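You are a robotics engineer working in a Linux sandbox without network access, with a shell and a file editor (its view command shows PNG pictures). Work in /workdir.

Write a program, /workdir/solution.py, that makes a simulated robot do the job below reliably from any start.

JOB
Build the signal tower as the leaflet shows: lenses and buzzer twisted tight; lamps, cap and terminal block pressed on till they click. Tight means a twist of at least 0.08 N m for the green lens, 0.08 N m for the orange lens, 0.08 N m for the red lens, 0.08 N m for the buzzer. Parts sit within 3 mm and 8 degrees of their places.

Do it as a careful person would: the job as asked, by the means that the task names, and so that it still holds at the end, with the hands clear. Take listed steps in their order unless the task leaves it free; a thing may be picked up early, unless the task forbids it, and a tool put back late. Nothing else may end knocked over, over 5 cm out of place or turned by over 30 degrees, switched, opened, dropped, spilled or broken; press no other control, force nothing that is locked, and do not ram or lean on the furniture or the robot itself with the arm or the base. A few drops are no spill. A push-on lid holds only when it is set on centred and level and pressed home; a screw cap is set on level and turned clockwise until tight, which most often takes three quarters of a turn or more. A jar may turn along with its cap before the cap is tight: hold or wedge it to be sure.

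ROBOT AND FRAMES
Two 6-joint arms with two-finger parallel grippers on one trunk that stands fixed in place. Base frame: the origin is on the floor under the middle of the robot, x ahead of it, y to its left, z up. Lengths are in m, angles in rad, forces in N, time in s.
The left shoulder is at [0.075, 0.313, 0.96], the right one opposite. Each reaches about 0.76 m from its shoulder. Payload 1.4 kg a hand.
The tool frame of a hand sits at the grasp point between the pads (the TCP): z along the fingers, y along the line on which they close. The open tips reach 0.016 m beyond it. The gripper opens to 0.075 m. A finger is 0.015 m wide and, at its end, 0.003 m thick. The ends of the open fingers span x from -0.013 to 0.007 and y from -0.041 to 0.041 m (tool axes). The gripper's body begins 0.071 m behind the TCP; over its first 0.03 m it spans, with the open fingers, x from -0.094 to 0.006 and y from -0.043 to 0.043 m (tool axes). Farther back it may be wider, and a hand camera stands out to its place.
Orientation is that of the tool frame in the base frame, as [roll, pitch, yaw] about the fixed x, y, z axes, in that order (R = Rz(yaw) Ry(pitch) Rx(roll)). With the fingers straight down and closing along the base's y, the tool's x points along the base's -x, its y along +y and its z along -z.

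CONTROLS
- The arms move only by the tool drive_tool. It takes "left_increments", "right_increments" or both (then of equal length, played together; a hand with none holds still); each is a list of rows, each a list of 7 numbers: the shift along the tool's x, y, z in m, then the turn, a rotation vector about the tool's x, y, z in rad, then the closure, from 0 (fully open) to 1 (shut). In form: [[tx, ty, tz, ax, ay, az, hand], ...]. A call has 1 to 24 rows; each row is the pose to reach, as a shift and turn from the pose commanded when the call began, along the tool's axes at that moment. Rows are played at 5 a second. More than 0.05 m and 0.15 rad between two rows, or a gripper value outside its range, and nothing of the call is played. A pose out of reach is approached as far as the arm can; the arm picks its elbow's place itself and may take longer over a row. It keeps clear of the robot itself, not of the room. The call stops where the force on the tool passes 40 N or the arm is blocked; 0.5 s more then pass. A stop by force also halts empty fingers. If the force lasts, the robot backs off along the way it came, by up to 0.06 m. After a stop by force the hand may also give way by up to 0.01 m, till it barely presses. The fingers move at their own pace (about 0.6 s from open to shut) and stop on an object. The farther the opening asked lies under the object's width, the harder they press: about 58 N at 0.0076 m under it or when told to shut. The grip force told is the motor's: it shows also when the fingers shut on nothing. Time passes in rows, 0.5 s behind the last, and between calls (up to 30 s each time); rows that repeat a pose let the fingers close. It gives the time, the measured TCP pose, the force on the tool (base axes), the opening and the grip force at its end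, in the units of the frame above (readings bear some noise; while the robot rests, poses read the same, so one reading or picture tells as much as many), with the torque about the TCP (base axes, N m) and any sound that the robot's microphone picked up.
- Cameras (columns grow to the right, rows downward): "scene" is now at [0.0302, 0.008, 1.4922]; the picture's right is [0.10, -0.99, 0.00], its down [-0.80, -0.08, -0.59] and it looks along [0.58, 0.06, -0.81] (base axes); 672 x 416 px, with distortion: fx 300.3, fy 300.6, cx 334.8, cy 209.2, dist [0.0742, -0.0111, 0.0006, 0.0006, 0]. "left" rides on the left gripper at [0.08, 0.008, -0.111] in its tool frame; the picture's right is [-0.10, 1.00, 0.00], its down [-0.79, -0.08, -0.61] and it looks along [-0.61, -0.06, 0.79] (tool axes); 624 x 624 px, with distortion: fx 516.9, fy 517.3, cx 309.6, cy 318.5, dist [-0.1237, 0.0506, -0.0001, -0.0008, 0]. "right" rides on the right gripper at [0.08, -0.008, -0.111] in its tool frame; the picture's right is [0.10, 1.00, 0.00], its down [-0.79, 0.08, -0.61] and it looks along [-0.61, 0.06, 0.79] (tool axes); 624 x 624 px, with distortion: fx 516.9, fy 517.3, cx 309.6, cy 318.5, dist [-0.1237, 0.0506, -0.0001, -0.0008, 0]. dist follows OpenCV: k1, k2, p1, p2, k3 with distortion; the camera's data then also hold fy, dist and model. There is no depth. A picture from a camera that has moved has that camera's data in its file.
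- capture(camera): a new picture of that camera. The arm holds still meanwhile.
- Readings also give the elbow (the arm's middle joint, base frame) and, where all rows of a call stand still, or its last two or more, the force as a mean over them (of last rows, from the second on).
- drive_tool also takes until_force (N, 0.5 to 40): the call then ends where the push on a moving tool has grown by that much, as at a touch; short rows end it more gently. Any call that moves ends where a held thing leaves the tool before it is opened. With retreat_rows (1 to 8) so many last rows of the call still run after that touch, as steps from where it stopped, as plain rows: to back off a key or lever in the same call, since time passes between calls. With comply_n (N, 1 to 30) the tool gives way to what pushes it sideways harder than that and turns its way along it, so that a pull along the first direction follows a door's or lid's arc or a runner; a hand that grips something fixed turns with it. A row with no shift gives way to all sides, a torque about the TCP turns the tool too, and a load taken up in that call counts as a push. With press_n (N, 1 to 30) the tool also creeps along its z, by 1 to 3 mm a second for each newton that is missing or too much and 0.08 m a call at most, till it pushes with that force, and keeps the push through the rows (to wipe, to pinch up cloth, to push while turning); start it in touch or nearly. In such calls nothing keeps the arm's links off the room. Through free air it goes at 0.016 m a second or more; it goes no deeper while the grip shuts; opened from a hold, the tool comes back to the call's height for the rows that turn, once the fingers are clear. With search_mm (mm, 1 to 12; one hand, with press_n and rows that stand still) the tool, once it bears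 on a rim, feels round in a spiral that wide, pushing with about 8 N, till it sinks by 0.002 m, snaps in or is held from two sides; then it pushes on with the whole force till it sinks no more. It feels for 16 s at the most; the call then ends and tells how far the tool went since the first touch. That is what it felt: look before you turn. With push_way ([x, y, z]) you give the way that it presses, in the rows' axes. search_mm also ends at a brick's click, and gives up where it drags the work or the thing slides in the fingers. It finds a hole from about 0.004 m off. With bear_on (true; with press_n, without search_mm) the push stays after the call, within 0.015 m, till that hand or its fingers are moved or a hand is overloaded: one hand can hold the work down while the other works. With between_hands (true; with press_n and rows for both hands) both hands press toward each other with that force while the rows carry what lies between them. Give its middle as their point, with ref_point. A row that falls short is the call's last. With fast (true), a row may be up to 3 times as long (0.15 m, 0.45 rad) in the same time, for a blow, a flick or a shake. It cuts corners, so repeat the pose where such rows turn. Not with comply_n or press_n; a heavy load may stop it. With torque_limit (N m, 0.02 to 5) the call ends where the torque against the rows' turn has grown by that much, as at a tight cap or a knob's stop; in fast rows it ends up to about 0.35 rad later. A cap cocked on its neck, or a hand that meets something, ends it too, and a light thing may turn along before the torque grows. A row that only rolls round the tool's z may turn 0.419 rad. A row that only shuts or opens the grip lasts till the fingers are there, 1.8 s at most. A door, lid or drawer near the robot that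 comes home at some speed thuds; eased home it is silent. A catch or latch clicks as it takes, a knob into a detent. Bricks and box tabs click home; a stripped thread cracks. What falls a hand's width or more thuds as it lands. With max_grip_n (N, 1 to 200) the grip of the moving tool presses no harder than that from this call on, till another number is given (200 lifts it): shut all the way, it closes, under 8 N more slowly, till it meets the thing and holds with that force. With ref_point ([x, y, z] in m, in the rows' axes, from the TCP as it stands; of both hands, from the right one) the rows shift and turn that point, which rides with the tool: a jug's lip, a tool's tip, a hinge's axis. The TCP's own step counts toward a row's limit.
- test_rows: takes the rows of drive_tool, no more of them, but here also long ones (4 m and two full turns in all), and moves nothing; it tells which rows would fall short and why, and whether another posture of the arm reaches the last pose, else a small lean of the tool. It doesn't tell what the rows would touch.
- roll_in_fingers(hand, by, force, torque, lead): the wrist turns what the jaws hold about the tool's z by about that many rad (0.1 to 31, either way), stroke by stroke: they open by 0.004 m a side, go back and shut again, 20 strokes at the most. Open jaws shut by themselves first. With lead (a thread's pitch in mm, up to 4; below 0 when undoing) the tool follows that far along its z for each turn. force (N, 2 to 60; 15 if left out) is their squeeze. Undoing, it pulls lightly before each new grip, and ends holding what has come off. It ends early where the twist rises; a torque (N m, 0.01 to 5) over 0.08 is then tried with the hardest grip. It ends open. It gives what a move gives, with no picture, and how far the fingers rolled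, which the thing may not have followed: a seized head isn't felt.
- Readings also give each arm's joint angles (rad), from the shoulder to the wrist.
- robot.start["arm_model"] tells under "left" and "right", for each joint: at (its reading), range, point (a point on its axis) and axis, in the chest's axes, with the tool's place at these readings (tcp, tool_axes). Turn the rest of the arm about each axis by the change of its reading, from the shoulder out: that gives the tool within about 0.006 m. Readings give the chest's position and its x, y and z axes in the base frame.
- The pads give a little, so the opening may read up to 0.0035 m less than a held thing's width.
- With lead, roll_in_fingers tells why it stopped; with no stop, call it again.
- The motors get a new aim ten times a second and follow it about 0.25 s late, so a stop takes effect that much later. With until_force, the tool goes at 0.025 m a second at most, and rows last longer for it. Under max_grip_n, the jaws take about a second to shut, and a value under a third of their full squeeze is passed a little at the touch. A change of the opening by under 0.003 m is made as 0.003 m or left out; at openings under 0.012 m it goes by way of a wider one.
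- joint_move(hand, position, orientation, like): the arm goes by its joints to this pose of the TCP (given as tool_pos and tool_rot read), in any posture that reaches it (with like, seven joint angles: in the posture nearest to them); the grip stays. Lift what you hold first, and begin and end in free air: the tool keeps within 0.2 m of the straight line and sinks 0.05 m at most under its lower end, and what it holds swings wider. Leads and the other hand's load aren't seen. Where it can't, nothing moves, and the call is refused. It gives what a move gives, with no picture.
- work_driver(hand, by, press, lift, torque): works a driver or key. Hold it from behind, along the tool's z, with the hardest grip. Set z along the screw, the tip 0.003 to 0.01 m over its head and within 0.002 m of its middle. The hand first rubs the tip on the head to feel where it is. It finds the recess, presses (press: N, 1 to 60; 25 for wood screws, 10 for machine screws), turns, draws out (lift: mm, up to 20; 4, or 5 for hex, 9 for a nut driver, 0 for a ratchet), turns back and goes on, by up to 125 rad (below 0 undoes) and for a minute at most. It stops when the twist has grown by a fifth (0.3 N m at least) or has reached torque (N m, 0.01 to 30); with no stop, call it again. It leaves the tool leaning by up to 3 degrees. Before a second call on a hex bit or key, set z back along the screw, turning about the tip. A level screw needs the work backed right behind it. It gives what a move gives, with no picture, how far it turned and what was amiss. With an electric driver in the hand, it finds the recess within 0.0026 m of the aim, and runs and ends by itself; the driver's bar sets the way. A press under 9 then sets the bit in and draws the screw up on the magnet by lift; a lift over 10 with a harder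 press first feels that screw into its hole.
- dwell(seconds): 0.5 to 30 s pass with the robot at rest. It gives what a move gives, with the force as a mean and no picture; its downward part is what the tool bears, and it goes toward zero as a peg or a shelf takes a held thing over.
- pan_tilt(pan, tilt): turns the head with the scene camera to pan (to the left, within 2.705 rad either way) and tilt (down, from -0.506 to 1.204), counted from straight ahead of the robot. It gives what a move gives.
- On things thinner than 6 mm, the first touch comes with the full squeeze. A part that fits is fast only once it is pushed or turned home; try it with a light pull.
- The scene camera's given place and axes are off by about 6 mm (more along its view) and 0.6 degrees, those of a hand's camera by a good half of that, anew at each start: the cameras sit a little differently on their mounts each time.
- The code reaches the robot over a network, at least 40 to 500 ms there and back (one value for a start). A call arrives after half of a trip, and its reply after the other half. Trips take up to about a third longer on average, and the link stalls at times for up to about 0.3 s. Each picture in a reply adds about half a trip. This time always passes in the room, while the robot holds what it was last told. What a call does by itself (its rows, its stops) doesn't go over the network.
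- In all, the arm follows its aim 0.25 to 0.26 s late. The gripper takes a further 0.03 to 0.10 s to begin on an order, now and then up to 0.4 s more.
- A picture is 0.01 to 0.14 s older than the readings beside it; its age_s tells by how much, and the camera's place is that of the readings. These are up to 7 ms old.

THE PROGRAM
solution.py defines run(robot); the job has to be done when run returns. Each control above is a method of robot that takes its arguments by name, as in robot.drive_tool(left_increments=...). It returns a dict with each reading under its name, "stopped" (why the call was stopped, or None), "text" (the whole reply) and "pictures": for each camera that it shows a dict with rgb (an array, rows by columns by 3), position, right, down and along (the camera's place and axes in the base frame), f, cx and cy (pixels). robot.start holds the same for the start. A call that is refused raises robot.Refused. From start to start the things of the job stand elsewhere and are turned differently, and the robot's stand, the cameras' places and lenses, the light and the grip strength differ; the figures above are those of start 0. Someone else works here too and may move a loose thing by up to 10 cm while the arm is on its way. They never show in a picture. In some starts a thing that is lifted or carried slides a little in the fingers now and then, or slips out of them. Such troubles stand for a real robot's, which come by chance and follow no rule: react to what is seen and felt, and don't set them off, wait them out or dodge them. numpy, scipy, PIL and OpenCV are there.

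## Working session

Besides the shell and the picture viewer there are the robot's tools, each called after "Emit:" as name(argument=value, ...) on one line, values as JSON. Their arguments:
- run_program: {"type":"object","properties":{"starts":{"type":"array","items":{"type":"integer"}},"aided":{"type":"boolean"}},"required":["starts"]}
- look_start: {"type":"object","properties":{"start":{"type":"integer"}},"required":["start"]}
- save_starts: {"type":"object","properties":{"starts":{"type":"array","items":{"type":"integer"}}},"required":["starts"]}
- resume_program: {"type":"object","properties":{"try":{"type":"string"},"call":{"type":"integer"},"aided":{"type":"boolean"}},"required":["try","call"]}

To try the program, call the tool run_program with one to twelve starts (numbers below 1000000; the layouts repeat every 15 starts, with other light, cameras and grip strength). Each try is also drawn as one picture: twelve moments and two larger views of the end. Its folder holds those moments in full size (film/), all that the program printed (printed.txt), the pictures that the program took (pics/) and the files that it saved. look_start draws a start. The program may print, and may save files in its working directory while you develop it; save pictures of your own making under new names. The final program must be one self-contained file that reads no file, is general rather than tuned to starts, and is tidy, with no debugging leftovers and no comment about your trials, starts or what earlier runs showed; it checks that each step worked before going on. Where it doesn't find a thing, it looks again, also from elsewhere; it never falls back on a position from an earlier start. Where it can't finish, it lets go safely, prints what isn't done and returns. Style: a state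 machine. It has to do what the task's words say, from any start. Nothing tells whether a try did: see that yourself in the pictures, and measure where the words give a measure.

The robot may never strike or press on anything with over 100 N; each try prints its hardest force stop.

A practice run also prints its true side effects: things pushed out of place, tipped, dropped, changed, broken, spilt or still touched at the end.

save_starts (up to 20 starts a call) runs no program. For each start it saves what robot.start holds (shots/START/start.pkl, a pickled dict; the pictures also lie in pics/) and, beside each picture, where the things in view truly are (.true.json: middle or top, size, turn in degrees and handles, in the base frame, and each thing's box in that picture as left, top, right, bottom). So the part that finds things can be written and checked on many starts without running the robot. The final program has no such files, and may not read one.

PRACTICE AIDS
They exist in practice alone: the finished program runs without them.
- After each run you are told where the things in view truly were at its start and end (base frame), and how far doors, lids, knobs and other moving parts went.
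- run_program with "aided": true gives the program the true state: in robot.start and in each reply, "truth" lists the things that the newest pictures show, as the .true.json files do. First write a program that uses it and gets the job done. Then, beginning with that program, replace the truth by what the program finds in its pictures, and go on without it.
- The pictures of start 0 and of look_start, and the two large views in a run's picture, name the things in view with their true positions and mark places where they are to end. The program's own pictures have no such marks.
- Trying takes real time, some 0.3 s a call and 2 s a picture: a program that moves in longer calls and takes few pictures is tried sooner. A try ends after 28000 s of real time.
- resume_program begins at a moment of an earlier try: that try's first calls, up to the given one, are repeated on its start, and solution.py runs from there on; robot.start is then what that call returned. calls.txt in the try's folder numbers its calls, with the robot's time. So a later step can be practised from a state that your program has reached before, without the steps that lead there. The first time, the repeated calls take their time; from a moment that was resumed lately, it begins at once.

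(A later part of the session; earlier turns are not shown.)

Emit:
run_program(starts=[0,1,3,4,6,8,9,10,11,12,13,14])

```text
start 0: the program ran to its end; ended at 337 s after 160 calls; force stops 1, the hardest at 40 N; side effects: none; picture: runs/018_start0/film.png
truly, at the start (base frame, m): tower foot middle [0.528, 0.088, 0.765], turned 159.0 degrees; joint ring middle [0.44, -0.107, 0.769], turned -76.0 degrees; joint ring middle [0.483, -0.278, 0.769], turned -76.0 degrees; joint ring middle [0.517, -0.088, 0.769], turned -76.0 degrees; joint ring middle [0.561, -0.258, 0.769], turned -76.0 degrees; green lamp middle [0.474, 0.488, 0.774], turned -84.0 degrees; green lens middle [0.657, 0.33, 0.781], turned -84.0 degrees; orange lamp middle [0.492, 0.313, 0.774], turned -84.0 degrees; orange lens middle [0.563, 0.409, 0.781], turned -84.0 degrees; red lamp middle [0.483, 0.4, 0.774], turned -84.0 degrees; red lens middle [0.638, 0.505, 0.781], turned -84.0 degrees; buzzer middle [0.6, -0.067, 0.776], turned -76.0 degrees; tower cap middle [0.643, -0.238, 0.767], turned -76.0 degrees; terminal block middle [0.461, -0.192, 0.765], turned -76.0 degrees; tower fittings board middle [0.539, -0.173, 0.753], turned -76.0 degrees; tower parts board middle [0.563, 0.409, 0.75], turned -84.0 degrees
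truly, at the end (base frame, m): tower foot middle [0.528, 0.088, 0.765], turned 159.0 degrees; joint ring middle [0.44, -0.107, 0.769], turned -76.0 degrees; joint ring middle [0.483, -0.278, 0.769], turned -76.0 degrees; joint ring middle [0.517, -0.088, 0.769], turned -76.0 degrees; joint ring middle [0.561, -0.258, 0.769], turned -76.0 degrees; green lamp middle [0.474, 0.488, 0.774], turned -84.0 degrees; green lens middle [0.657, 0.33, 0.781], turned -84.0 degrees; orange lamp middle [0.492, 0.313, 0.774], turned -84.0 degrees; orange lens middle [0.563, 0.409, 0.781], turned -84.0 degrees; red lamp middle [0.483, 0.4, 0.774], turned -84.0 degrees; red lens middle [0.638, 0.505, 0.781], turned -84.0 degrees; buzzer middle [0.6, -0.067, 0.776], turned -76.0 degrees; tower cap middle [0.643, -0.238, 0.767], turned -76.0 degrees; terminal block middle [0.461, -0.192, 0.765], turned -75.0 degrees; tower parts board middle [0.563, 0.409, 0.75], turned -84.0 degrees; tower fittings board middle [0.539, -0.173, 0.753], turned -76.0 degrees
Not done: terminal block, joint ring, green lamp, green lens, joint ring, orange lamp, orange lens, joint ring, red lamp, red lens, joint ring, buzzer, cap

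start 1: the program ran to its end; ended at 1197 s after 577 calls; force stops 0; side effects: none; picture: runs/018_start1/film.png
truly, at the start (base frame, m): tower foot middle [0.527, 0.091, 0.765], turned -75.0 degrees; joint ring middle [0.362, -0.21, 0.769], turned -63.0 degrees; joint ring middle [0.441, -0.367, 0.769], turned -63.0 degrees; joint ring middle [0.433, -0.174, 0.769], turned -63.0 degrees; joint ring middle [0.512, -0.331, 0.769], turned -63.0 degrees; green lamp middle [0.384, 0.463, 0.774], turned -91.0 degrees; green lens middle [0.546, 0.285, 0.781], turned -91.0 degrees; orange lamp middle [0.381, 0.287, 0.774], turned -91.0 degrees; orange lens middle [0.462, 0.374, 0.781], turned -91.0 degrees; red lamp middle [0.382, 0.375, 0.774], turned -91.0 degrees; red lens middle [0.549, 0.46, 0.781], turned -91.0 degrees; buzzer middle [0.509, -0.136, 0.776], turned -63.0 degrees; tower cap middle [0.588, -0.293, 0.767], turned -63.0 degrees; terminal block middle [0.401, -0.288, 0.765], turned -63.0 degrees; tower parts board middle [0.462, 0.374, 0.75], turned -91.0 degrees; tower fittings board middle [0.473, -0.252, 0.753], turned -63.0 degrees
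truly, at the end (base frame, m): tower foot middle [0.527, 0.091, 0.765], turned -76.0 degrees; joint ring middle [0.527, 0.091, 0.82], turned -23.0 degrees; joint ring middle [0.527, 0.091, 0.894], turned 5.0 degrees; joint ring middle [0.527, 0.091, 0.857], turned 6.0 degrees; green lens middle [0.527, 0.091, 0.807], turned 67.0 degrees; orange lens middle [0.527, 0.091, 0.844], turned 55.0 degrees; red lens middle [0.527, 0.091, 0.881], turned 47.0 degrees; buzzer middle [0.527, 0.091, 0.913], turned 137.0 degrees; tower cap middle [0.527, 0.091, 0.93], turned -24.0 degrees; terminal block middle [0.507, 0.032, 0.768], turned -75.0 degrees; tower fittings board middle [0.473, -0.252, 0.753], turned -63.0 degrees; tower parts board middle [0.462, 0.374, 0.75], turned -91.0 degrees
The tower is built.

start 3: the program ran to its end; ended at 1103 s after 541 calls; force stops 0; side effects: none; picture: runs/018_start3/film.png
truly, at the start (base frame, m): tower foot middle [0.555, 0.013, 0.765], turned -5.0 degrees; joint ring middle [0.363, -0.243, 0.769], turned -66.0 degrees; joint ring middle [0.433, -0.404, 0.769], turned -66.0 degrees; joint ring middle [0.436, -0.211, 0.769], turned -66.0 degrees; joint ring middle [0.506, -0.373, 0.769], turned -66.0 degrees; green lamp middle [0.463, 0.366, 0.774], turned -85.0 degrees; green lens middle [0.641, 0.204, 0.781], turned -85.0 degrees; orange lamp middle [0.477, 0.19, 0.774], turned -85.0 degrees; red lamp middle [0.47, 0.278, 0.774], turned -85.0 degrees; red lens middle [0.627, 0.379, 0.781], turned -85.0 degrees; buzzer middle [0.514, -0.177, 0.776], turned -66.0 degrees; terminal block middle [0.398, -0.324, 0.765], turned -66.0 degrees; tower fittings board middle [0.471, -0.292, 0.753],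 turned -66.0 degrees; tower parts board middle [0.549, 0.285, 0.75], turned -85.0 degrees
truly, at the end (base frame, m): tower foot middle [0.554, 0.014, 0.765], turned -8.0 degrees; joint ring middle [0.554, 0.013, 0.82], turned -61.0 degrees; joint ring middle [0.554, 0.014, 0.894], turned 0.0 degrees; joint ring middle [0.554, 0.014, 0.782], turned -61.0 degrees; joint ring middle [0.554, 0.013, 0.857], turned -3.0 degrees; green lens middle [0.554, 0.014, 0.807], turned 71.0 degrees; orange lens middle [0.554, 0.014, 0.844], turned 65.0 degrees; red lamp middle [0.554, 0.014, 0.879], turned -113.0 degrees; red lens middle [0.554, 0.014, 0.881], turned 55.0 degrees; buzzer middle [0.554, 0.014, 0.913], turned 130.0 degrees; tower cap middle [0.554, 0.014, 0.93], turned -30.0 degrees; terminal block middle [0.601, -0.027, 0.768], turned -7.0 degrees; tower fittings board middle [0.471, -0.292, 0.753], turned -66.0 degrees; tower parts board middle [0.549, 0.285, 0.75], turned -85.0 degrees
The tower is built.

start 4: the program ran to its end; ended at 1253 s after 604 calls; force stops 0; side effects: none; picture: runs/018_start4/film.png
truly, at the start (base frame, m): tower foot middle [0.422, 0.141, 0.765], turned 67.0 degrees; joint ring middle [0.407, -0.098, 0.769], turned -107.0 degrees; joint ring middle [0.356, -0.266, 0.769], turned -107.0 degrees; joint ring middle [0.483, -0.121, 0.769], turned -107.0 degrees; joint ring middle [0.433, -0.289, 0.769], turned -107.0 degrees; green lamp middle [0.397, 0.518, 0.774], turned -97.0 degrees; green lens middle [0.54, 0.324, 0.781], turned -97.0 degrees; orange lamp middle [0.376, 0.343, 0.774], turned -97.0 degrees; orange lens middle [0.466, 0.421, 0.781], turned -97.0 degrees; red lamp middle [0.387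, 0.431, 0.774], turned -97.0 degrees; red lens middle [0.561, 0.498, 0.781], turned -97.0 degrees; buzzer middle [0.565, -0.145, 0.776], turned -107.0 degrees; tower cap middle [0.514, -0.314, 0.767], turned -107.0 degrees; terminal block middle [0.382, -0.182, 0.765], turned -107.0 degrees; tower fittings board middle [0.458, -0.205, 0.753], turned -107.0 degrees; tower parts board middle [0.466, 0.421, 0.75], turned -97.0 degrees
truly, at the end (base frame, m): tower foot middle [0.421, 0.141, 0.765], turned 64.0 degrees; joint ring middle [0.421, 0.141, 0.782], turned -98.0 degrees; joint ring middle [0.421, 0.141, 0.857], turned -41.0 degrees; joint ring middle [0.421, 0.141, 0.82], turned -98.0 degrees; joint ring middle [0.421, 0.141, 0.894], turned -40.0 degrees; green lens middle [0.421, 0.141, 0.807], turned 48.0 degrees; orange lens middle [0.421, 0.141, 0.844], turned 40.0 degrees; red lamp middle [0.421, 0.141, 0.879], turned -145.0 degrees; red lens middle [0.421, 0.141, 0.881], turned 35.0 degrees; buzzer middle [0.421, 0.141, 0.913], turned 104.0 degrees; tower cap middle [0.421, 0.141, 0.93], turned -54.0 degrees; terminal block middle [0.474, 0.173, 0.768], turned -116.0 degrees; tower parts board middle [0.466, 0.421, 0.75], turned -97.0 degrees; tower fittings board middle [0.458, -0.205, 0.753], turned -107.0 degrees
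The tower is built.

start 6: the program ran to its end; ended at 1160 s after 577 calls; force stops 0; side effects: none; picture: runs/018_start6/film.png
truly, at the start (base frame, m): tower foot middle [0.521, 0.022, 0.765], turned 3.0 degrees; joint ring middle [0.415, -0.26, 0.769], turned -76.0 degrees; joint ring middle [0.459, -0.431, 0.769], turned -76.0 degrees; joint ring middle [0.493, -0.24, 0.769], turned -76.0 degrees; joint ring middle [0.537, -0.411, 0.769], turned -76.0 degrees; green lamp middle [0.453, 0.415, 0.774], turned -102.0 degrees; green lens middle [0.576, 0.207, 0.781], turned -102.0 degrees; orange lamp middle [0.415, 0.243, 0.774], turned -102.0 degrees; orange lens middle [0.512, 0.311, 0.781], turned -102.0 degrees; red lamp middle [0.434, 0.329, 0.774], turned -102.0 degrees; red lens middle [0.614, 0.379, 0.781], turned -102.0 degrees; buzzer middle [0.575, -0.219, 0.776], turned -76.0 degrees; tower cap middle [0.619, -0.39, 0.767], turned -76.0 degrees; terminal block middle [0.437, -0.345, 0.765], turned -76.0 degrees; tower parts board middle [0.512, 0.311, 0.75], turned -102.0 degrees; tower fittings board middle [0.515, -0.325, 0.753], turned -76.0 degrees
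truly, at the end (base frame, m): tower foot middle [0.521, 0.022, 0.765], turned 2.0 degrees; joint ring middle [0.521, 0.023, 0.82], turned -56.0 degrees; joint ring middle [0.52, 0.022, 0.894], turned 0.0 degrees; joint ring middle [0.521, 0.023, 0.782], turned -58.0 degrees; joint ring middle [0.521, 0.022, 0.857], turned -1.0 degrees; green lens middle [0.521, 0.022, 0.807], turned 55.0 degrees; orange lens middle [0.521, 0.022, 0.844], turned 44.0 degrees; red lamp middle [0.521, 0.023, 0.879], turned -139.0 degrees; red lens middle [0.521, 0.022, 0.881], turned 38.0 degrees; buzzer middle [0.521, 0.022, 0.913], turned 130.0 degrees; tower cap middle [0.521, 0.022, 0.93], turned -31.0 degrees; terminal block middle [0.574, -0.01, 0.768], turned 3.0 degrees; tower fittings board middle [0.515, -0.325, 0.753], turned -76.0 degrees; tower parts board middle [0.512, 0.311, 0.75], turned -102.0 degrees
The tower is built.

start 8: the program ran to its end; ended at 1542 s after 742 calls; force stops 0; side effects: none; picture: runs/018_start8/film.png
truly, at the start (base frame, m): tower foot middle [0.471, 0.026, 0.765], turned -178.0 degrees; joint ring middle [0.313, -0.171, 0.769], turned -87.0 degrees; joint ring middle [0.324, -0.347, 0.769], turned -87.0 degrees; joint ring middle [0.393, -0.166, 0.769], turned -87.0 degrees; joint ring middle [0.403, -0.342, 0.769], turned -87.0 degrees; green lamp middle [0.326, 0.44, 0.774], turned -72.0 degrees; green lens middle [0.537, 0.324, 0.781], turned -72.0 degrees; orange lamp middle [0.38, 0.273, 0.774], turned -72.0 degrees; orange lens middle [0.429, 0.381, 0.781], turned -72.0 degrees; red lamp middle [0.353, 0.356, 0.774], turned -72.0 degrees; red lens middle [0.482, 0.491, 0.781], turned -72.0 degrees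; buzzer middle [0.477, -0.161, 0.776], turned -87.0 degrees; tower cap middle [0.488, -0.337, 0.767], turned -87.0 degrees; terminal block middle [0.318, -0.259, 0.765], turned -87.0 degrees; tower fittings board middle [0.398, -0.254, 0.753], turned -87.0 degrees; tower parts board middle [0.429, 0.381, 0.75], turned -72.0 degrees
truly, at the end (base frame, m): tower foot middle [0.469, 0.027, 0.765], turned 177.0 degrees; joint ring middle [0.47, 0.027, 0.82], turned -54.0 degrees; joint ring middle [0.469, 0.027, 0.894], turned -49.0 degrees; joint ring middle [0.469, 0.027, 0.782], turned -56.0 degrees; joint ring middle [0.47, 0.027, 0.857], turned -44.0 degrees; green lens middle [0.469, 0.027, 0.807], turned 63.0 degrees; orange lens middle [0.469, 0.027, 0.844], turned 72.0 degrees; red lamp middle [0.469, 0.027, 0.879], turned -121.0 degrees; red lens middle [0.469, 0.027, 0.881], turned 42.0 degrees; buzzer middle [0.469, 0.027, 0.913], turned 116.0 degrees; tower cap middle [0.469, 0.027, 0.93], turned -42.0 degrees; terminal block middle [0.419, 0.064, 0.768], turned -2.0 degrees; tower fittings board middle [0.398, -0.254, 0.753], turned -87.0 degrees; tower parts board middle [0.429, 0.381, 0.75], turned -72.0 degrees
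orange lens: the left arm stopped: stopped in row 12 (left hand): the held thing left the tool; the commanded pose is now the measured one
red lens: the left arm stopped: stopped in row 3 (left hand): the held thing left the tool; the commanded pose is now the measured one
buzzer: the right arm stopped: stopped in row 14 (right hand): the held thing left the tool; the commanded pose is now the measured one
The tower is built.

start 9: the program ran to its end; ended at 1223 s after 565 calls; force stops 0; side effects: none; picture: runs/018_start9/film.png
truly, at the start (base frame, m): tower foot middle [0.517, -0.036, 0.765], turned -157.0 degrees; joint ring middle [0.366, -0.216, 0.769], turned -104.0 degrees; joint ring middle [0.323, -0.387, 0.769], turned -104.0 degrees; joint ring middle [0.444, -0.236, 0.769], turned -104.0 degrees; joint ring middle [0.4, -0.406, 0.769], turned -104.0 degrees; green lamp middle [0.378, 0.309, 0.774], turned -82.0 degrees; green lens middle [0.566, 0.158, 0.781], turned -82.0 degrees; orange lamp middle [0.402, 0.135, 0.774], turned -82.0 degrees; orange lens middle [0.469, 0.233, 0.781], turned -82.0 degrees; red lamp middle [0.39, 0.222, 0.774], turned -82.0 degrees; red lens middle [0.541, 0.332, 0.781], turned -82.0 degrees; buzzer middle [0.526, -0.257, 0.776], turned -104.0 degrees; tower cap middle [0.483, -0.427, 0.767], turned -104.0 degrees; terminal block middle [0.345, -0.301, 0.765], turned -104.0 degrees; tower parts board middle [0.469, 0.233, 0.75], turned -82.0 degrees; tower fittings board middle [0.422, -0.321, 0.753], turned -104.0 degrees
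truly, at the end (base frame, m): tower foot middle [0.517, -0.036, 0.765], turned -157.0 degrees; joint ring middle [0.517, -0.036, 0.82], turned -116.0 degrees; joint ring middle [0.516, -0.036, 0.894], turned -60.0 degrees; joint ring middle [0.517, -0.036, 0.782], turned -61.0 degrees; joint ring middle [0.517, -0.036, 0.857], turned -59.0 degrees; green lens middle [0.517, -0.036, 0.807], turned 77.0 degrees; orange lens middle [0.517, -0.036, 0.844], turned 71.0 degrees; red lamp middle [0.517, -0.036, 0.879], turned -105.0 degrees; red lens middle [0.517, -0.036, 0.881], turned 58.0 degrees; buzzer middle [0.517, -0.036, 0.913], turned 100.0 degrees; tower cap middle [0.517, -0.036, 0.93], turned -58.0 degrees; terminal block middle [0.456, -0.025, 0.768], turned 23.0 degrees; tower fittings board middle [0.422, -0.321, 0.753], turned -104.0 degrees; tower parts board middle [0.469, 0.233, 0.75], turned -82.0 degrees
joint ring: the fingers didn't shut on it
joint ring: the fingers didn't shut on it
joint ring: the fingers didn't shut on it
The tower is built.

start 10: the program ran to its end; ended at 1274 s after 549 calls; force stops 0; side effects: none; picture: runs/018_start10/film.png
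truly, at the start (base frame, m): tower foot middle [0.438, 0.162, 0.765], turned -89.0 degrees; joint ring middle [0.32, 0.011, 0.769], turned -89.0 degrees; joint ring middle [0.323, -0.165, 0.769], turned -89.0 degrees; joint ring middle [0.4, 0.012, 0.769], turned -89.0 degrees; joint ring middle [0.403, -0.164, 0.769], turned -89.0 degrees; green lamp middle [0.321, 0.561, 0.774], turned -77.0 degrees; green lens middle [0.522, 0.427, 0.781], turned -77.0 degrees; orange lamp middle [0.361, 0.39, 0.774], turned -77.0 degrees; orange lens middle [0.419, 0.494, 0.781], turned -77.0 degrees; red lamp middle [0.341, 0.476, 0.774], turned -77.0 degrees; red lens middle [0.482, 0.599, 0.781], turned -77.0 degrees; buzzer middle [0.485, 0.013, 0.776], turned -89.0 degrees; tower cap middle [0.487, -0.163, 0.767], turned -89.0 degrees; terminal block middle [0.321, -0.077, 0.765], turned -89.0 degrees; tower fittings board middle [0.401, -0.076, 0.753], turned -89.0 degrees; tower parts board middle [0.419, 0.494, 0.75], turned -77.0 degrees
truly, at the end (base frame, m): tower foot middle [0.435, 0.163, 0.765], turned -95.0 degrees; joint ring middle [0.435, 0.163, 0.82], turned -60.0 degrees; joint ring middle [0.435, 0.163, 0.894], turned -55.0 degrees; joint ring middle [0.435, 0.163, 0.782], turned -118.0 degrees; joint ring middle [0.435, 0.163, 0.857], turned -56.0 degrees; green lens middle [0.435, 0.163, 0.807], turned 57.0 degrees; orange lens middle [0.435, 0.163, 0.844], turned 49.0 degrees; red lens middle [0.435, 0.163, 0.881], turned 45.0 degrees; buzzer middle [0.435, 0.163, 0.913], turned 103.0 degrees; tower cap middle [0.435, 0.163, 0.93], turned -57.0 degrees; terminal block middle [0.397, 0.114, 0.768], turned -95.0 degrees; tower parts board middle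 [0.419, 0.494, 0.75], turned -77.0 degrees; tower fittings board middle [0.401, -0.076, 0.753], turned -89.0 degrees
joint ring: the fingers didn't shut on it
The tower is built.

start 11: the program ran to its end; ended at 1388 s after 633 calls; force stops 0; side effects: none; picture: runs/018_start11/film.png
truly, at the start (base frame, m): tower foot middle [0.57, 0.077, 0.765], turned -40.0 degrees; joint ring middle [0.375, -0.14, 0.769], turned -85.0 degrees; joint ring middle [0.391, -0.315, 0.769], turned -85.0 degrees; joint ring middle [0.455, -0.133, 0.769], turned -85.0 degrees; joint ring middle [0.471, -0.308, 0.769], turned -85.0 degrees; green lamp middle [0.457, 0.472, 0.774], turned -86.0 degrees; green lens middle [0.634, 0.309, 0.781], turned -86.0 degrees; orange lamp middle [0.47, 0.297, 0.774], turned -86.0 degrees; orange lens middle [0.543, 0.39, 0.781], turned -86.0 degrees; red lamp middle [0.463, 0.385, 0.774], turned -86.0 degrees; red lens middle [0.621, 0.484, 0.781], turned -86.0 degrees; buzzer middle [0.539, -0.125, 0.776], turned -85.0 degrees; tower cap middle [0.555, -0.3, 0.767], turned -85.0 degrees; terminal block middle [0.383, -0.228, 0.765], turned -85.0 degrees; tower fittings board middle [0.463, -0.22, 0.753], turned -85.0 degrees; tower parts board middle [0.543, 0.39, 0.75], turned -86.0 degrees
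truly, at the end (base frame, m): tower foot middle [0.569, 0.077, 0.765], turned -43.0 degrees; joint ring middle [0.568, 0.077, 0.82], turned -61.0 degrees; joint ring middle [0.569, 0.077, 0.894], turned -54.0 degrees; joint ring middle [0.569, 0.077, 0.857], turned -55.0 degrees; green lens middle [0.569, 0.077, 0.807], turned 67.0 degrees; orange lens middle [0.569, 0.077, 0.844], turned 57.0 degrees; red lamp middle [0.569, 0.076, 0.879], turned -125.0 degrees; red lens middle [0.569, 0.077, 0.881], turned 50.0 degrees; buzzer middle [0.569, 0.077, 0.913], turned 110.0 degrees; tower cap middle [0.569, 0.077, 0.93], turned -47.0 degrees; terminal block middle [0.583, 0.016, 0.768], turned -42.0 degrees; tower fittings board middle [0.463, -0.22, 0.753], turned -85.0 degrees; tower parts board middle [0.543, 0.39, 0.75], turned -86.0 degrees
The tower is built.

start 12: the program ran to its end; ended at 1185 s after 579 calls; force stops 0; side effects: none; picture: runs/018_start12/film.png
truly, at the start (base frame, m): tower foot middle [0.477, 0.096, 0.765], turned -41.0 degrees; joint ring middle [0.485, -0.115, 0.769], turned -109.0 degrees; joint ring middle [0.427, -0.281, 0.769], turned -109.0 degrees; joint ring middle [0.561, -0.141, 0.769], turned -109.0 degrees; joint ring middle [0.503, -0.307, 0.769], turned -109.0 degrees; green lamp middle [0.468, 0.518, 0.774], turned -95.0 degrees; green lens middle [0.618, 0.329, 0.781], turned -95.0 degrees; orange lamp middle [0.453, 0.342, 0.774], turned -95.0 degrees; orange lens middle [0.54, 0.423, 0.781], turned -95.0 degrees; red lamp middle [0.461, 0.43, 0.774], turned -95.0 degrees; red lens middle [0.632, 0.504, 0.781], turned -95.0 degrees; buzzer middle [0.641, -0.169, 0.776], turned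 -109.0 degrees; tower cap middle [0.584, -0.335, 0.767], turned -109.0 degrees; terminal block middle [0.456, -0.198, 0.765], turned -109.0 degrees; tower fittings board middle [0.532, -0.224, 0.753], turned -109.0 degrees; tower parts board middle [0.54, 0.423, 0.75], turned -95.0 degrees
truly, at the end (base frame, m): tower foot middle [0.474, 0.096, 0.765], turned -44.0 degrees; joint ring middle [0.474, 0.096, 0.857], turned -48.0 degrees; joint ring middle [0.475, 0.096, 0.82], turned -106.0 degrees; joint ring middle [0.474, 0.096, 0.894], turned -48.0 degrees; green lens middle [0.474, 0.096, 0.807], turned 53.0 degrees; orange lens middle [0.474, 0.096, 0.844], turned 20.0 degrees; red lamp middle [0.474, 0.096, 0.879], turned -143.0 degrees; red lens middle [0.474, 0.096, 0.881], turned 36.0 degrees; buzzer middle [0.474, 0.096, 0.913], turned 99.0 degrees; tower cap middle [0.474, 0.096, 0.93], turned -62.0 degrees; terminal block middle [0.488, 0.035, 0.768], turned -44.0 degrees; tower fittings board middle [0.532, -0.224, 0.753], turned -109.0 degrees; tower parts board middle [0.54, 0.423, 0.75], turned -95.0 degrees
orange lens: it isn't where it was
The tower is built.

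start 13: the program ran to its end; ended at 1542 s after 640 calls; force stops 0; side effects: none; picture: runs/018_start13/film.png
truly, at the start (base frame, m): tower foot middle [0.57, 0.03, 0.765], turned 36.0 degrees; joint ring middle [0.464, -0.145, 0.769], turned -113.0 degrees; joint ring middle [0.394, -0.306, 0.769], turned -113.0 degrees; joint ring middle [0.538, -0.177, 0.769], turned -113.0 degrees; joint ring middle [0.468, -0.338, 0.769], turned -113.0 degrees; green lamp middle [0.421, 0.371, 0.774], turned -79.0 degrees; green lens middle [0.617, 0.231, 0.781], turned -79.0 degrees; orange lamp middle [0.455, 0.199, 0.774], turned -79.0 degrees; orange lens middle [0.517, 0.3, 0.781], turned -79.0 degrees; red lamp middle [0.438, 0.285, 0.774], turned -79.0 degrees; red lens middle [0.583, 0.403, 0.781], turned -79.0 degrees; buzzer middle [0.615, -0.21, 0.776], turned -113.0 degrees; tower cap middle [0.545, -0.372, 0.767], turned -113.0 degrees; terminal block middle [0.429, -0.225, 0.765], turned -113.0 degrees; tower fittings board middle [0.502, -0.257, 0.753], turned -113.0 degrees; tower parts board middle [0.517, 0.3, 0.75], turned -79.0 degrees
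truly, at the end (base frame, m): tower foot middle [0.565, 0.033, 0.765], turned 28.0 degrees; joint ring middle [0.565, 0.033, 0.782], turned -120.0 degrees; joint ring middle [0.565, 0.033, 0.857], turned -62.0 degrees; joint ring middle [0.565, 0.033, 0.82], turned -120.0 degrees; joint ring middle [0.565, 0.034, 0.894], turned -63.0 degrees; green lens middle [0.565, 0.033, 0.807], turned 73.0 degrees; orange lens middle [0.565, 0.033, 0.844], turned 66.0 degrees; red lamp middle [0.565, 0.033, 0.879], turned -111.0 degrees; red lens middle [0.565, 0.033, 0.881], turned 57.0 degrees; buzzer middle [0.565, 0.033, 0.913], turned 85.0 degrees; tower cap middle [0.565, 0.033, 0.93], turned -71.0 degrees; terminal block middle [0.627, 0.028, 0.768], turned -151.0 degrees; tower fittings board middle [0.502, -0.257, 0.753], turned -113.0 degrees; tower parts board middle [0.517, 0.3, 0.75], turned -79.0 degrees
buzzer: it isn't where it was
buzzer: it isn't where it was
buzzer: it isn't where it was
buzzer: it isn't where it was
The tower is built.

start 14: the program ran to its end; ended at 1316 s after 656 calls; force stops 0; side effects: none; picture: runs/018_start14/film.png
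truly, at the start (base frame, m): tower foot middle [0.488, 0.16, 0.765], turned 161.0 degrees; joint ring middle [0.334, -0.022, 0.769], turned -89.0 degrees; joint ring middle [0.337, -0.197, 0.769], turned -89.0 degrees; joint ring middle [0.414, -0.02, 0.769], turned -89.0 degrees; joint ring middle [0.417, -0.196, 0.769], turned -89.0 degrees; green lamp middle [0.365, 0.51, 0.774], turned -84.0 degrees; green lens middle [0.548, 0.353, 0.781], turned -84.0 degrees; orange lamp middle [0.384, 0.335, 0.774], turned -84.0 degrees; orange lens middle [0.454, 0.431, 0.781], turned -84.0 degrees; red lamp middle [0.374, 0.422, 0.774], turned -84.0 degrees; red lens middle [0.529, 0.528, 0.781], turned -84.0 degrees; buzzer middle [0.499, -0.018, 0.776], turned -89.0 degrees; tower cap middle [0.502, -0.194, 0.767], turned -89.0 degrees; terminal block middle [0.335, -0.109, 0.765], turned -89.0 degrees; tower parts board middle [0.454, 0.431, 0.75], turned -84.0 degrees; tower fittings board middle [0.415, -0.108, 0.753], turned -89.0 degrees
truly, at the end (base frame, m): tower foot middle [0.487, 0.16, 0.765], turned 158.0 degrees; joint ring middle [0.487, 0.16, 0.82], turned -55.0 degrees; joint ring middle [0.486, 0.16, 0.894], turned -43.0 degrees; joint ring middle [0.487, 0.16, 0.782], turned -55.0 degrees; joint ring middle [0.486, 0.16, 0.857], turned -53.0 degrees; green lens middle [0.487, 0.16, 0.807], turned 70.0 degrees; orange lens middle [0.487, 0.16, 0.844], turned 58.0 degrees; red lens middle [0.487, 0.16, 0.881], turned 48.0 degrees; buzzer middle [0.487, 0.16, 0.913], turned 105.0 degrees; tower cap middle [0.487, 0.16, 0.93], turned -54.0 degrees; terminal block middle [0.451, 0.211, 0.768], turned -22.0 degrees; tower parts board middle [0.454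, 0.431, 0.75], turned -84.0 degrees; tower fittings board middle [0.415, -0.108, 0.753], turned -89.0 degrees
buzzer: the left arm stopped: stopped in row 3 (left hand): the held thing left the tool; the commanded pose is now the measured one
The tower is built.
```

```bash
cd /workdir; ls; wc -l src/*.py; cat lg.sh; cat devrun.py; cat mk.py; cat ed.py
```

```text
cal.py
crop.py
devlib.py
devrun.py
dv.py
ed.py
exp.py
exp2.py
exp3.py
fv.py
kin.py
lg.sh
lm.py
m1.py
m2.py
meas.py
mk.py
mont.py
pics
runs
shots
solution.py
src
start0
t1.py
t10.py
t11.py
t12.py
t13.py
t14.py
t15.py
t16.py
t17.py
t18.py
t19.py
t2.py
t20.py
t21.py
t22.py
t23.py
t24.py
t25.py
t26.py
t27.py
t28.py
t3.py
t4.py
t5.py
t6.py
t7.py
t8.py
t9.py
tmp
vis.py
   77 src/a_head.py
  142 src/b_shape.py
  258 src/c_see.py
   89 src/c_survey.py
   46 src/d_chain.py
  240 src/e_arm.py
   92 src/f_steps.py
  485 src/g_build.py
 1429 total
#!/bin/bash
# lg.sh run [extra exclude]
grep -v "\['stops so far: [0-9]*'\]" runs/$1*/dev.txt | grep -v "^  settle\|^  plan${2:+\\|$2}" | cut -c1-170


# ================= dev only
import pickle, time, traceback, os
LOGF=open('dev.txt','w'); FITS=[]; CNT=dict(pic=0,call=0); B=None
def fmt(x):
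    if isinstance(x,np.ndarray) and x.shape==(6,): return '[%.1f %.1f %.1f|%.1f %.1f %.1f]'%(*(x[:3]*1e3),*np.degrees(x[3:]))
    if isinstance(x,np.ndarray): return '['+' '.join('%.1f'%v for v in x.ravel()*1e3)+']'
    if isinstance(x,float): return '%.3g'%x
    return str(x)
def note(*a): print(*map(fmt,a),file=LOGF,flush=True)
def keep(view,shape,guess,f,args,who,t):
    FITS.append(dict(n=len(FITS),pic=CNT['pic'],who=who,cam=view.place,side=CNT.get('side'),shape=vars(shape),covers=[(vars(s),p.copy()) for s,p in view.covers],guess=guess.copy(),place=f.place,args=args,support=f.support,score=f.score,step=B.done))
    note('  fit',len(FITS)-1,who,difference(f.place,guess),'sup %.2f sc %.2f n %d %.1fs'%(f.support,f.score,f.count,time.process_time()-t)); return f
_locate=locate
def locate(view,shape,guess,shift,tilt,spin=0.0,**k):
    t=time.process_time(); return keep(view,shape,guess,_locate(view,shape,guess,shift,tilt,spin,**k),(shift,tilt,spin),traceback.extract_stack(limit=2)[0].name,t)
_refine=refine
def refine(view,shape,place,guess,*a,**k):
    t=time.process_time(); f=_refine(view,shape,place,guess,*a,**k); who=traceback.extract_stack(limit=2)[0].name
    return keep(view,shape,guess,f,None,who,t) if who in('check',) else f
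SKIP=('stops so far','left_','right_','chest','head','time','left joints','right joints')
class Wrap:
    def __init__(s,r): s.r=r; s.start=r.start; s.Refused=r.Refused; s.last=None
    def __getattr__(s,name):
        def call(**k):
            CNT['call']+=1; r=getattr(s.r,name)(**k)
            if name=='capture':
                CNT['pic']+=1; CNT['side']=k['camera']; s.truth=r.get('truth')
                if k['camera']=='scene': note('  scene pic',CNT['pic'])
            else:
                s.last=r; extra=[l[:90] for l in r['text'].split('\n') if not l.startswith(SKIP)]
                if extra: note('  !!',CNT['call'],name,extra,*([] if not B.plan else ['tool',B.arm.tool[:3,3],'w',r[B.arm.side+'_grip_width']]))
            return r
        return call
def wrap_state(name):
    f=getattr(Builder,name)
    def g(self):
        note('##',name,self.done,self.step.kind.name,'call',CNT['call'],'foot',self.foot[:2,3])
        try: r=f(self)
        except Exception as e: note('  XX',name,self.done,self.step.kind.name,repr(e)[:130]); raise
        if name in('choose','approach') and self.plan: note('  plan',self.arm.side,self.plan.pitch,self.plan.take,self.plan.put,'part',self.part[:3,3],yaw_of(self.part))
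        if name in('take','line_up','seat','press','back_off') and self.held is not None: state(self,name)
        return r
    setattr(Builder,name,g)
_settle=Arm.settle
def settle(self,goal,*a,**k):
    c=CNT['call']; _settle(self,goal,*a,**k); note('  settle',CNT['call']-c,difference(self.tool,goal),'trim',self.trim)
Arm.settle=settle
JL=[]
_rows=Arm.play_rows
def play_rows(self,commands,**k):
    a0=self.aim.copy(); m0=self.motors.copy()
    try: _rows(self,commands,**k)
    finally:
        st=[f.name for f in traceback.extract_stack()]
        JL.append(dict(side=self.side,call=CNT['call'],a0=a0,m0=m0,cmd=np.array(commands),m1=self.motors.copy(),st=st[-8:-1],F=B.robot.last[self.side+'_wrist_force'],w=self.opening,g=self.squeeze,step=B.done,held=B.held is not None))
Arm.play_rows=play_rows
_push=Arm.push
def push(self,goal,force):
    r=_push(self,goal,force); state(B,'push %d %s'%(force,r)); return r
Arm.push=push
_relax=Arm.relax
def relax(self):
    if traceback.extract_stack(limit=2)[0].name=='twist': state(B,'stroke')
    _relax(self)
Arm.relax=relax
def state(b,tag):
    a=b.arm; r=b.robot.last; s=a.side
    d=difference(a.tool@b.held,b.tool_for(0)@b.held)
    note('   ',tag,d,'F',r[s+'_wrist_force'],'Tz',r[s+'_ft_torque'][2],'w',r[s+'_grip_width'],r[s+'_grip_force'])
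def run(robot):
    global B
    for n in STATES:
        if hasattr(Builder,n): wrap_state(n)
    b=B=Builder(Wrap(robot))
    try: PREP(b); b.run()
    finally:
        for a in b.arms: note(a.side,'off',np.degrees(a.errors[:6]).round(1).tolist(),'gain',(a.errors[6:12]*100).round(1).tolist(),'play',a.errors[12])
        note('END done',b.done); pickle.dump(FITS,open('fits.pkl','wb')); pickle.dump((JL,{a.side:vars(a.chain) for a in b.arms}),open('joints.pkl','wb'))
STATES='start survey calibrate choose approach take bring line_up seat press back_off put_back tamp regrip twist release check recover give_up'.split()
def PREP(b): pass
import sys,glob
# mk.py file... : solution.py = src + given dev files
open('solution.py','w').write('\n'.join(open(f).read() for f in sorted(glob.glob('src/*.py'))+sys.argv[1:]))
def sub(f,a,b):
    f='/workdir/src/'+f if '/' not in f else f
    s=open(f).read(); assert s.count(a)==1,(f,s.count(a),a); open(f,'w').write(s.replace(a,b))
def between(f,a,b,new):
    f='/workdir/src/'+f if '/' not in f else f
    s=open(f).read(); i=s.index(a); j=s.index(b,i+1) if b else len(s); open(f,'w').write(s[:i]+new+s[j:])
```

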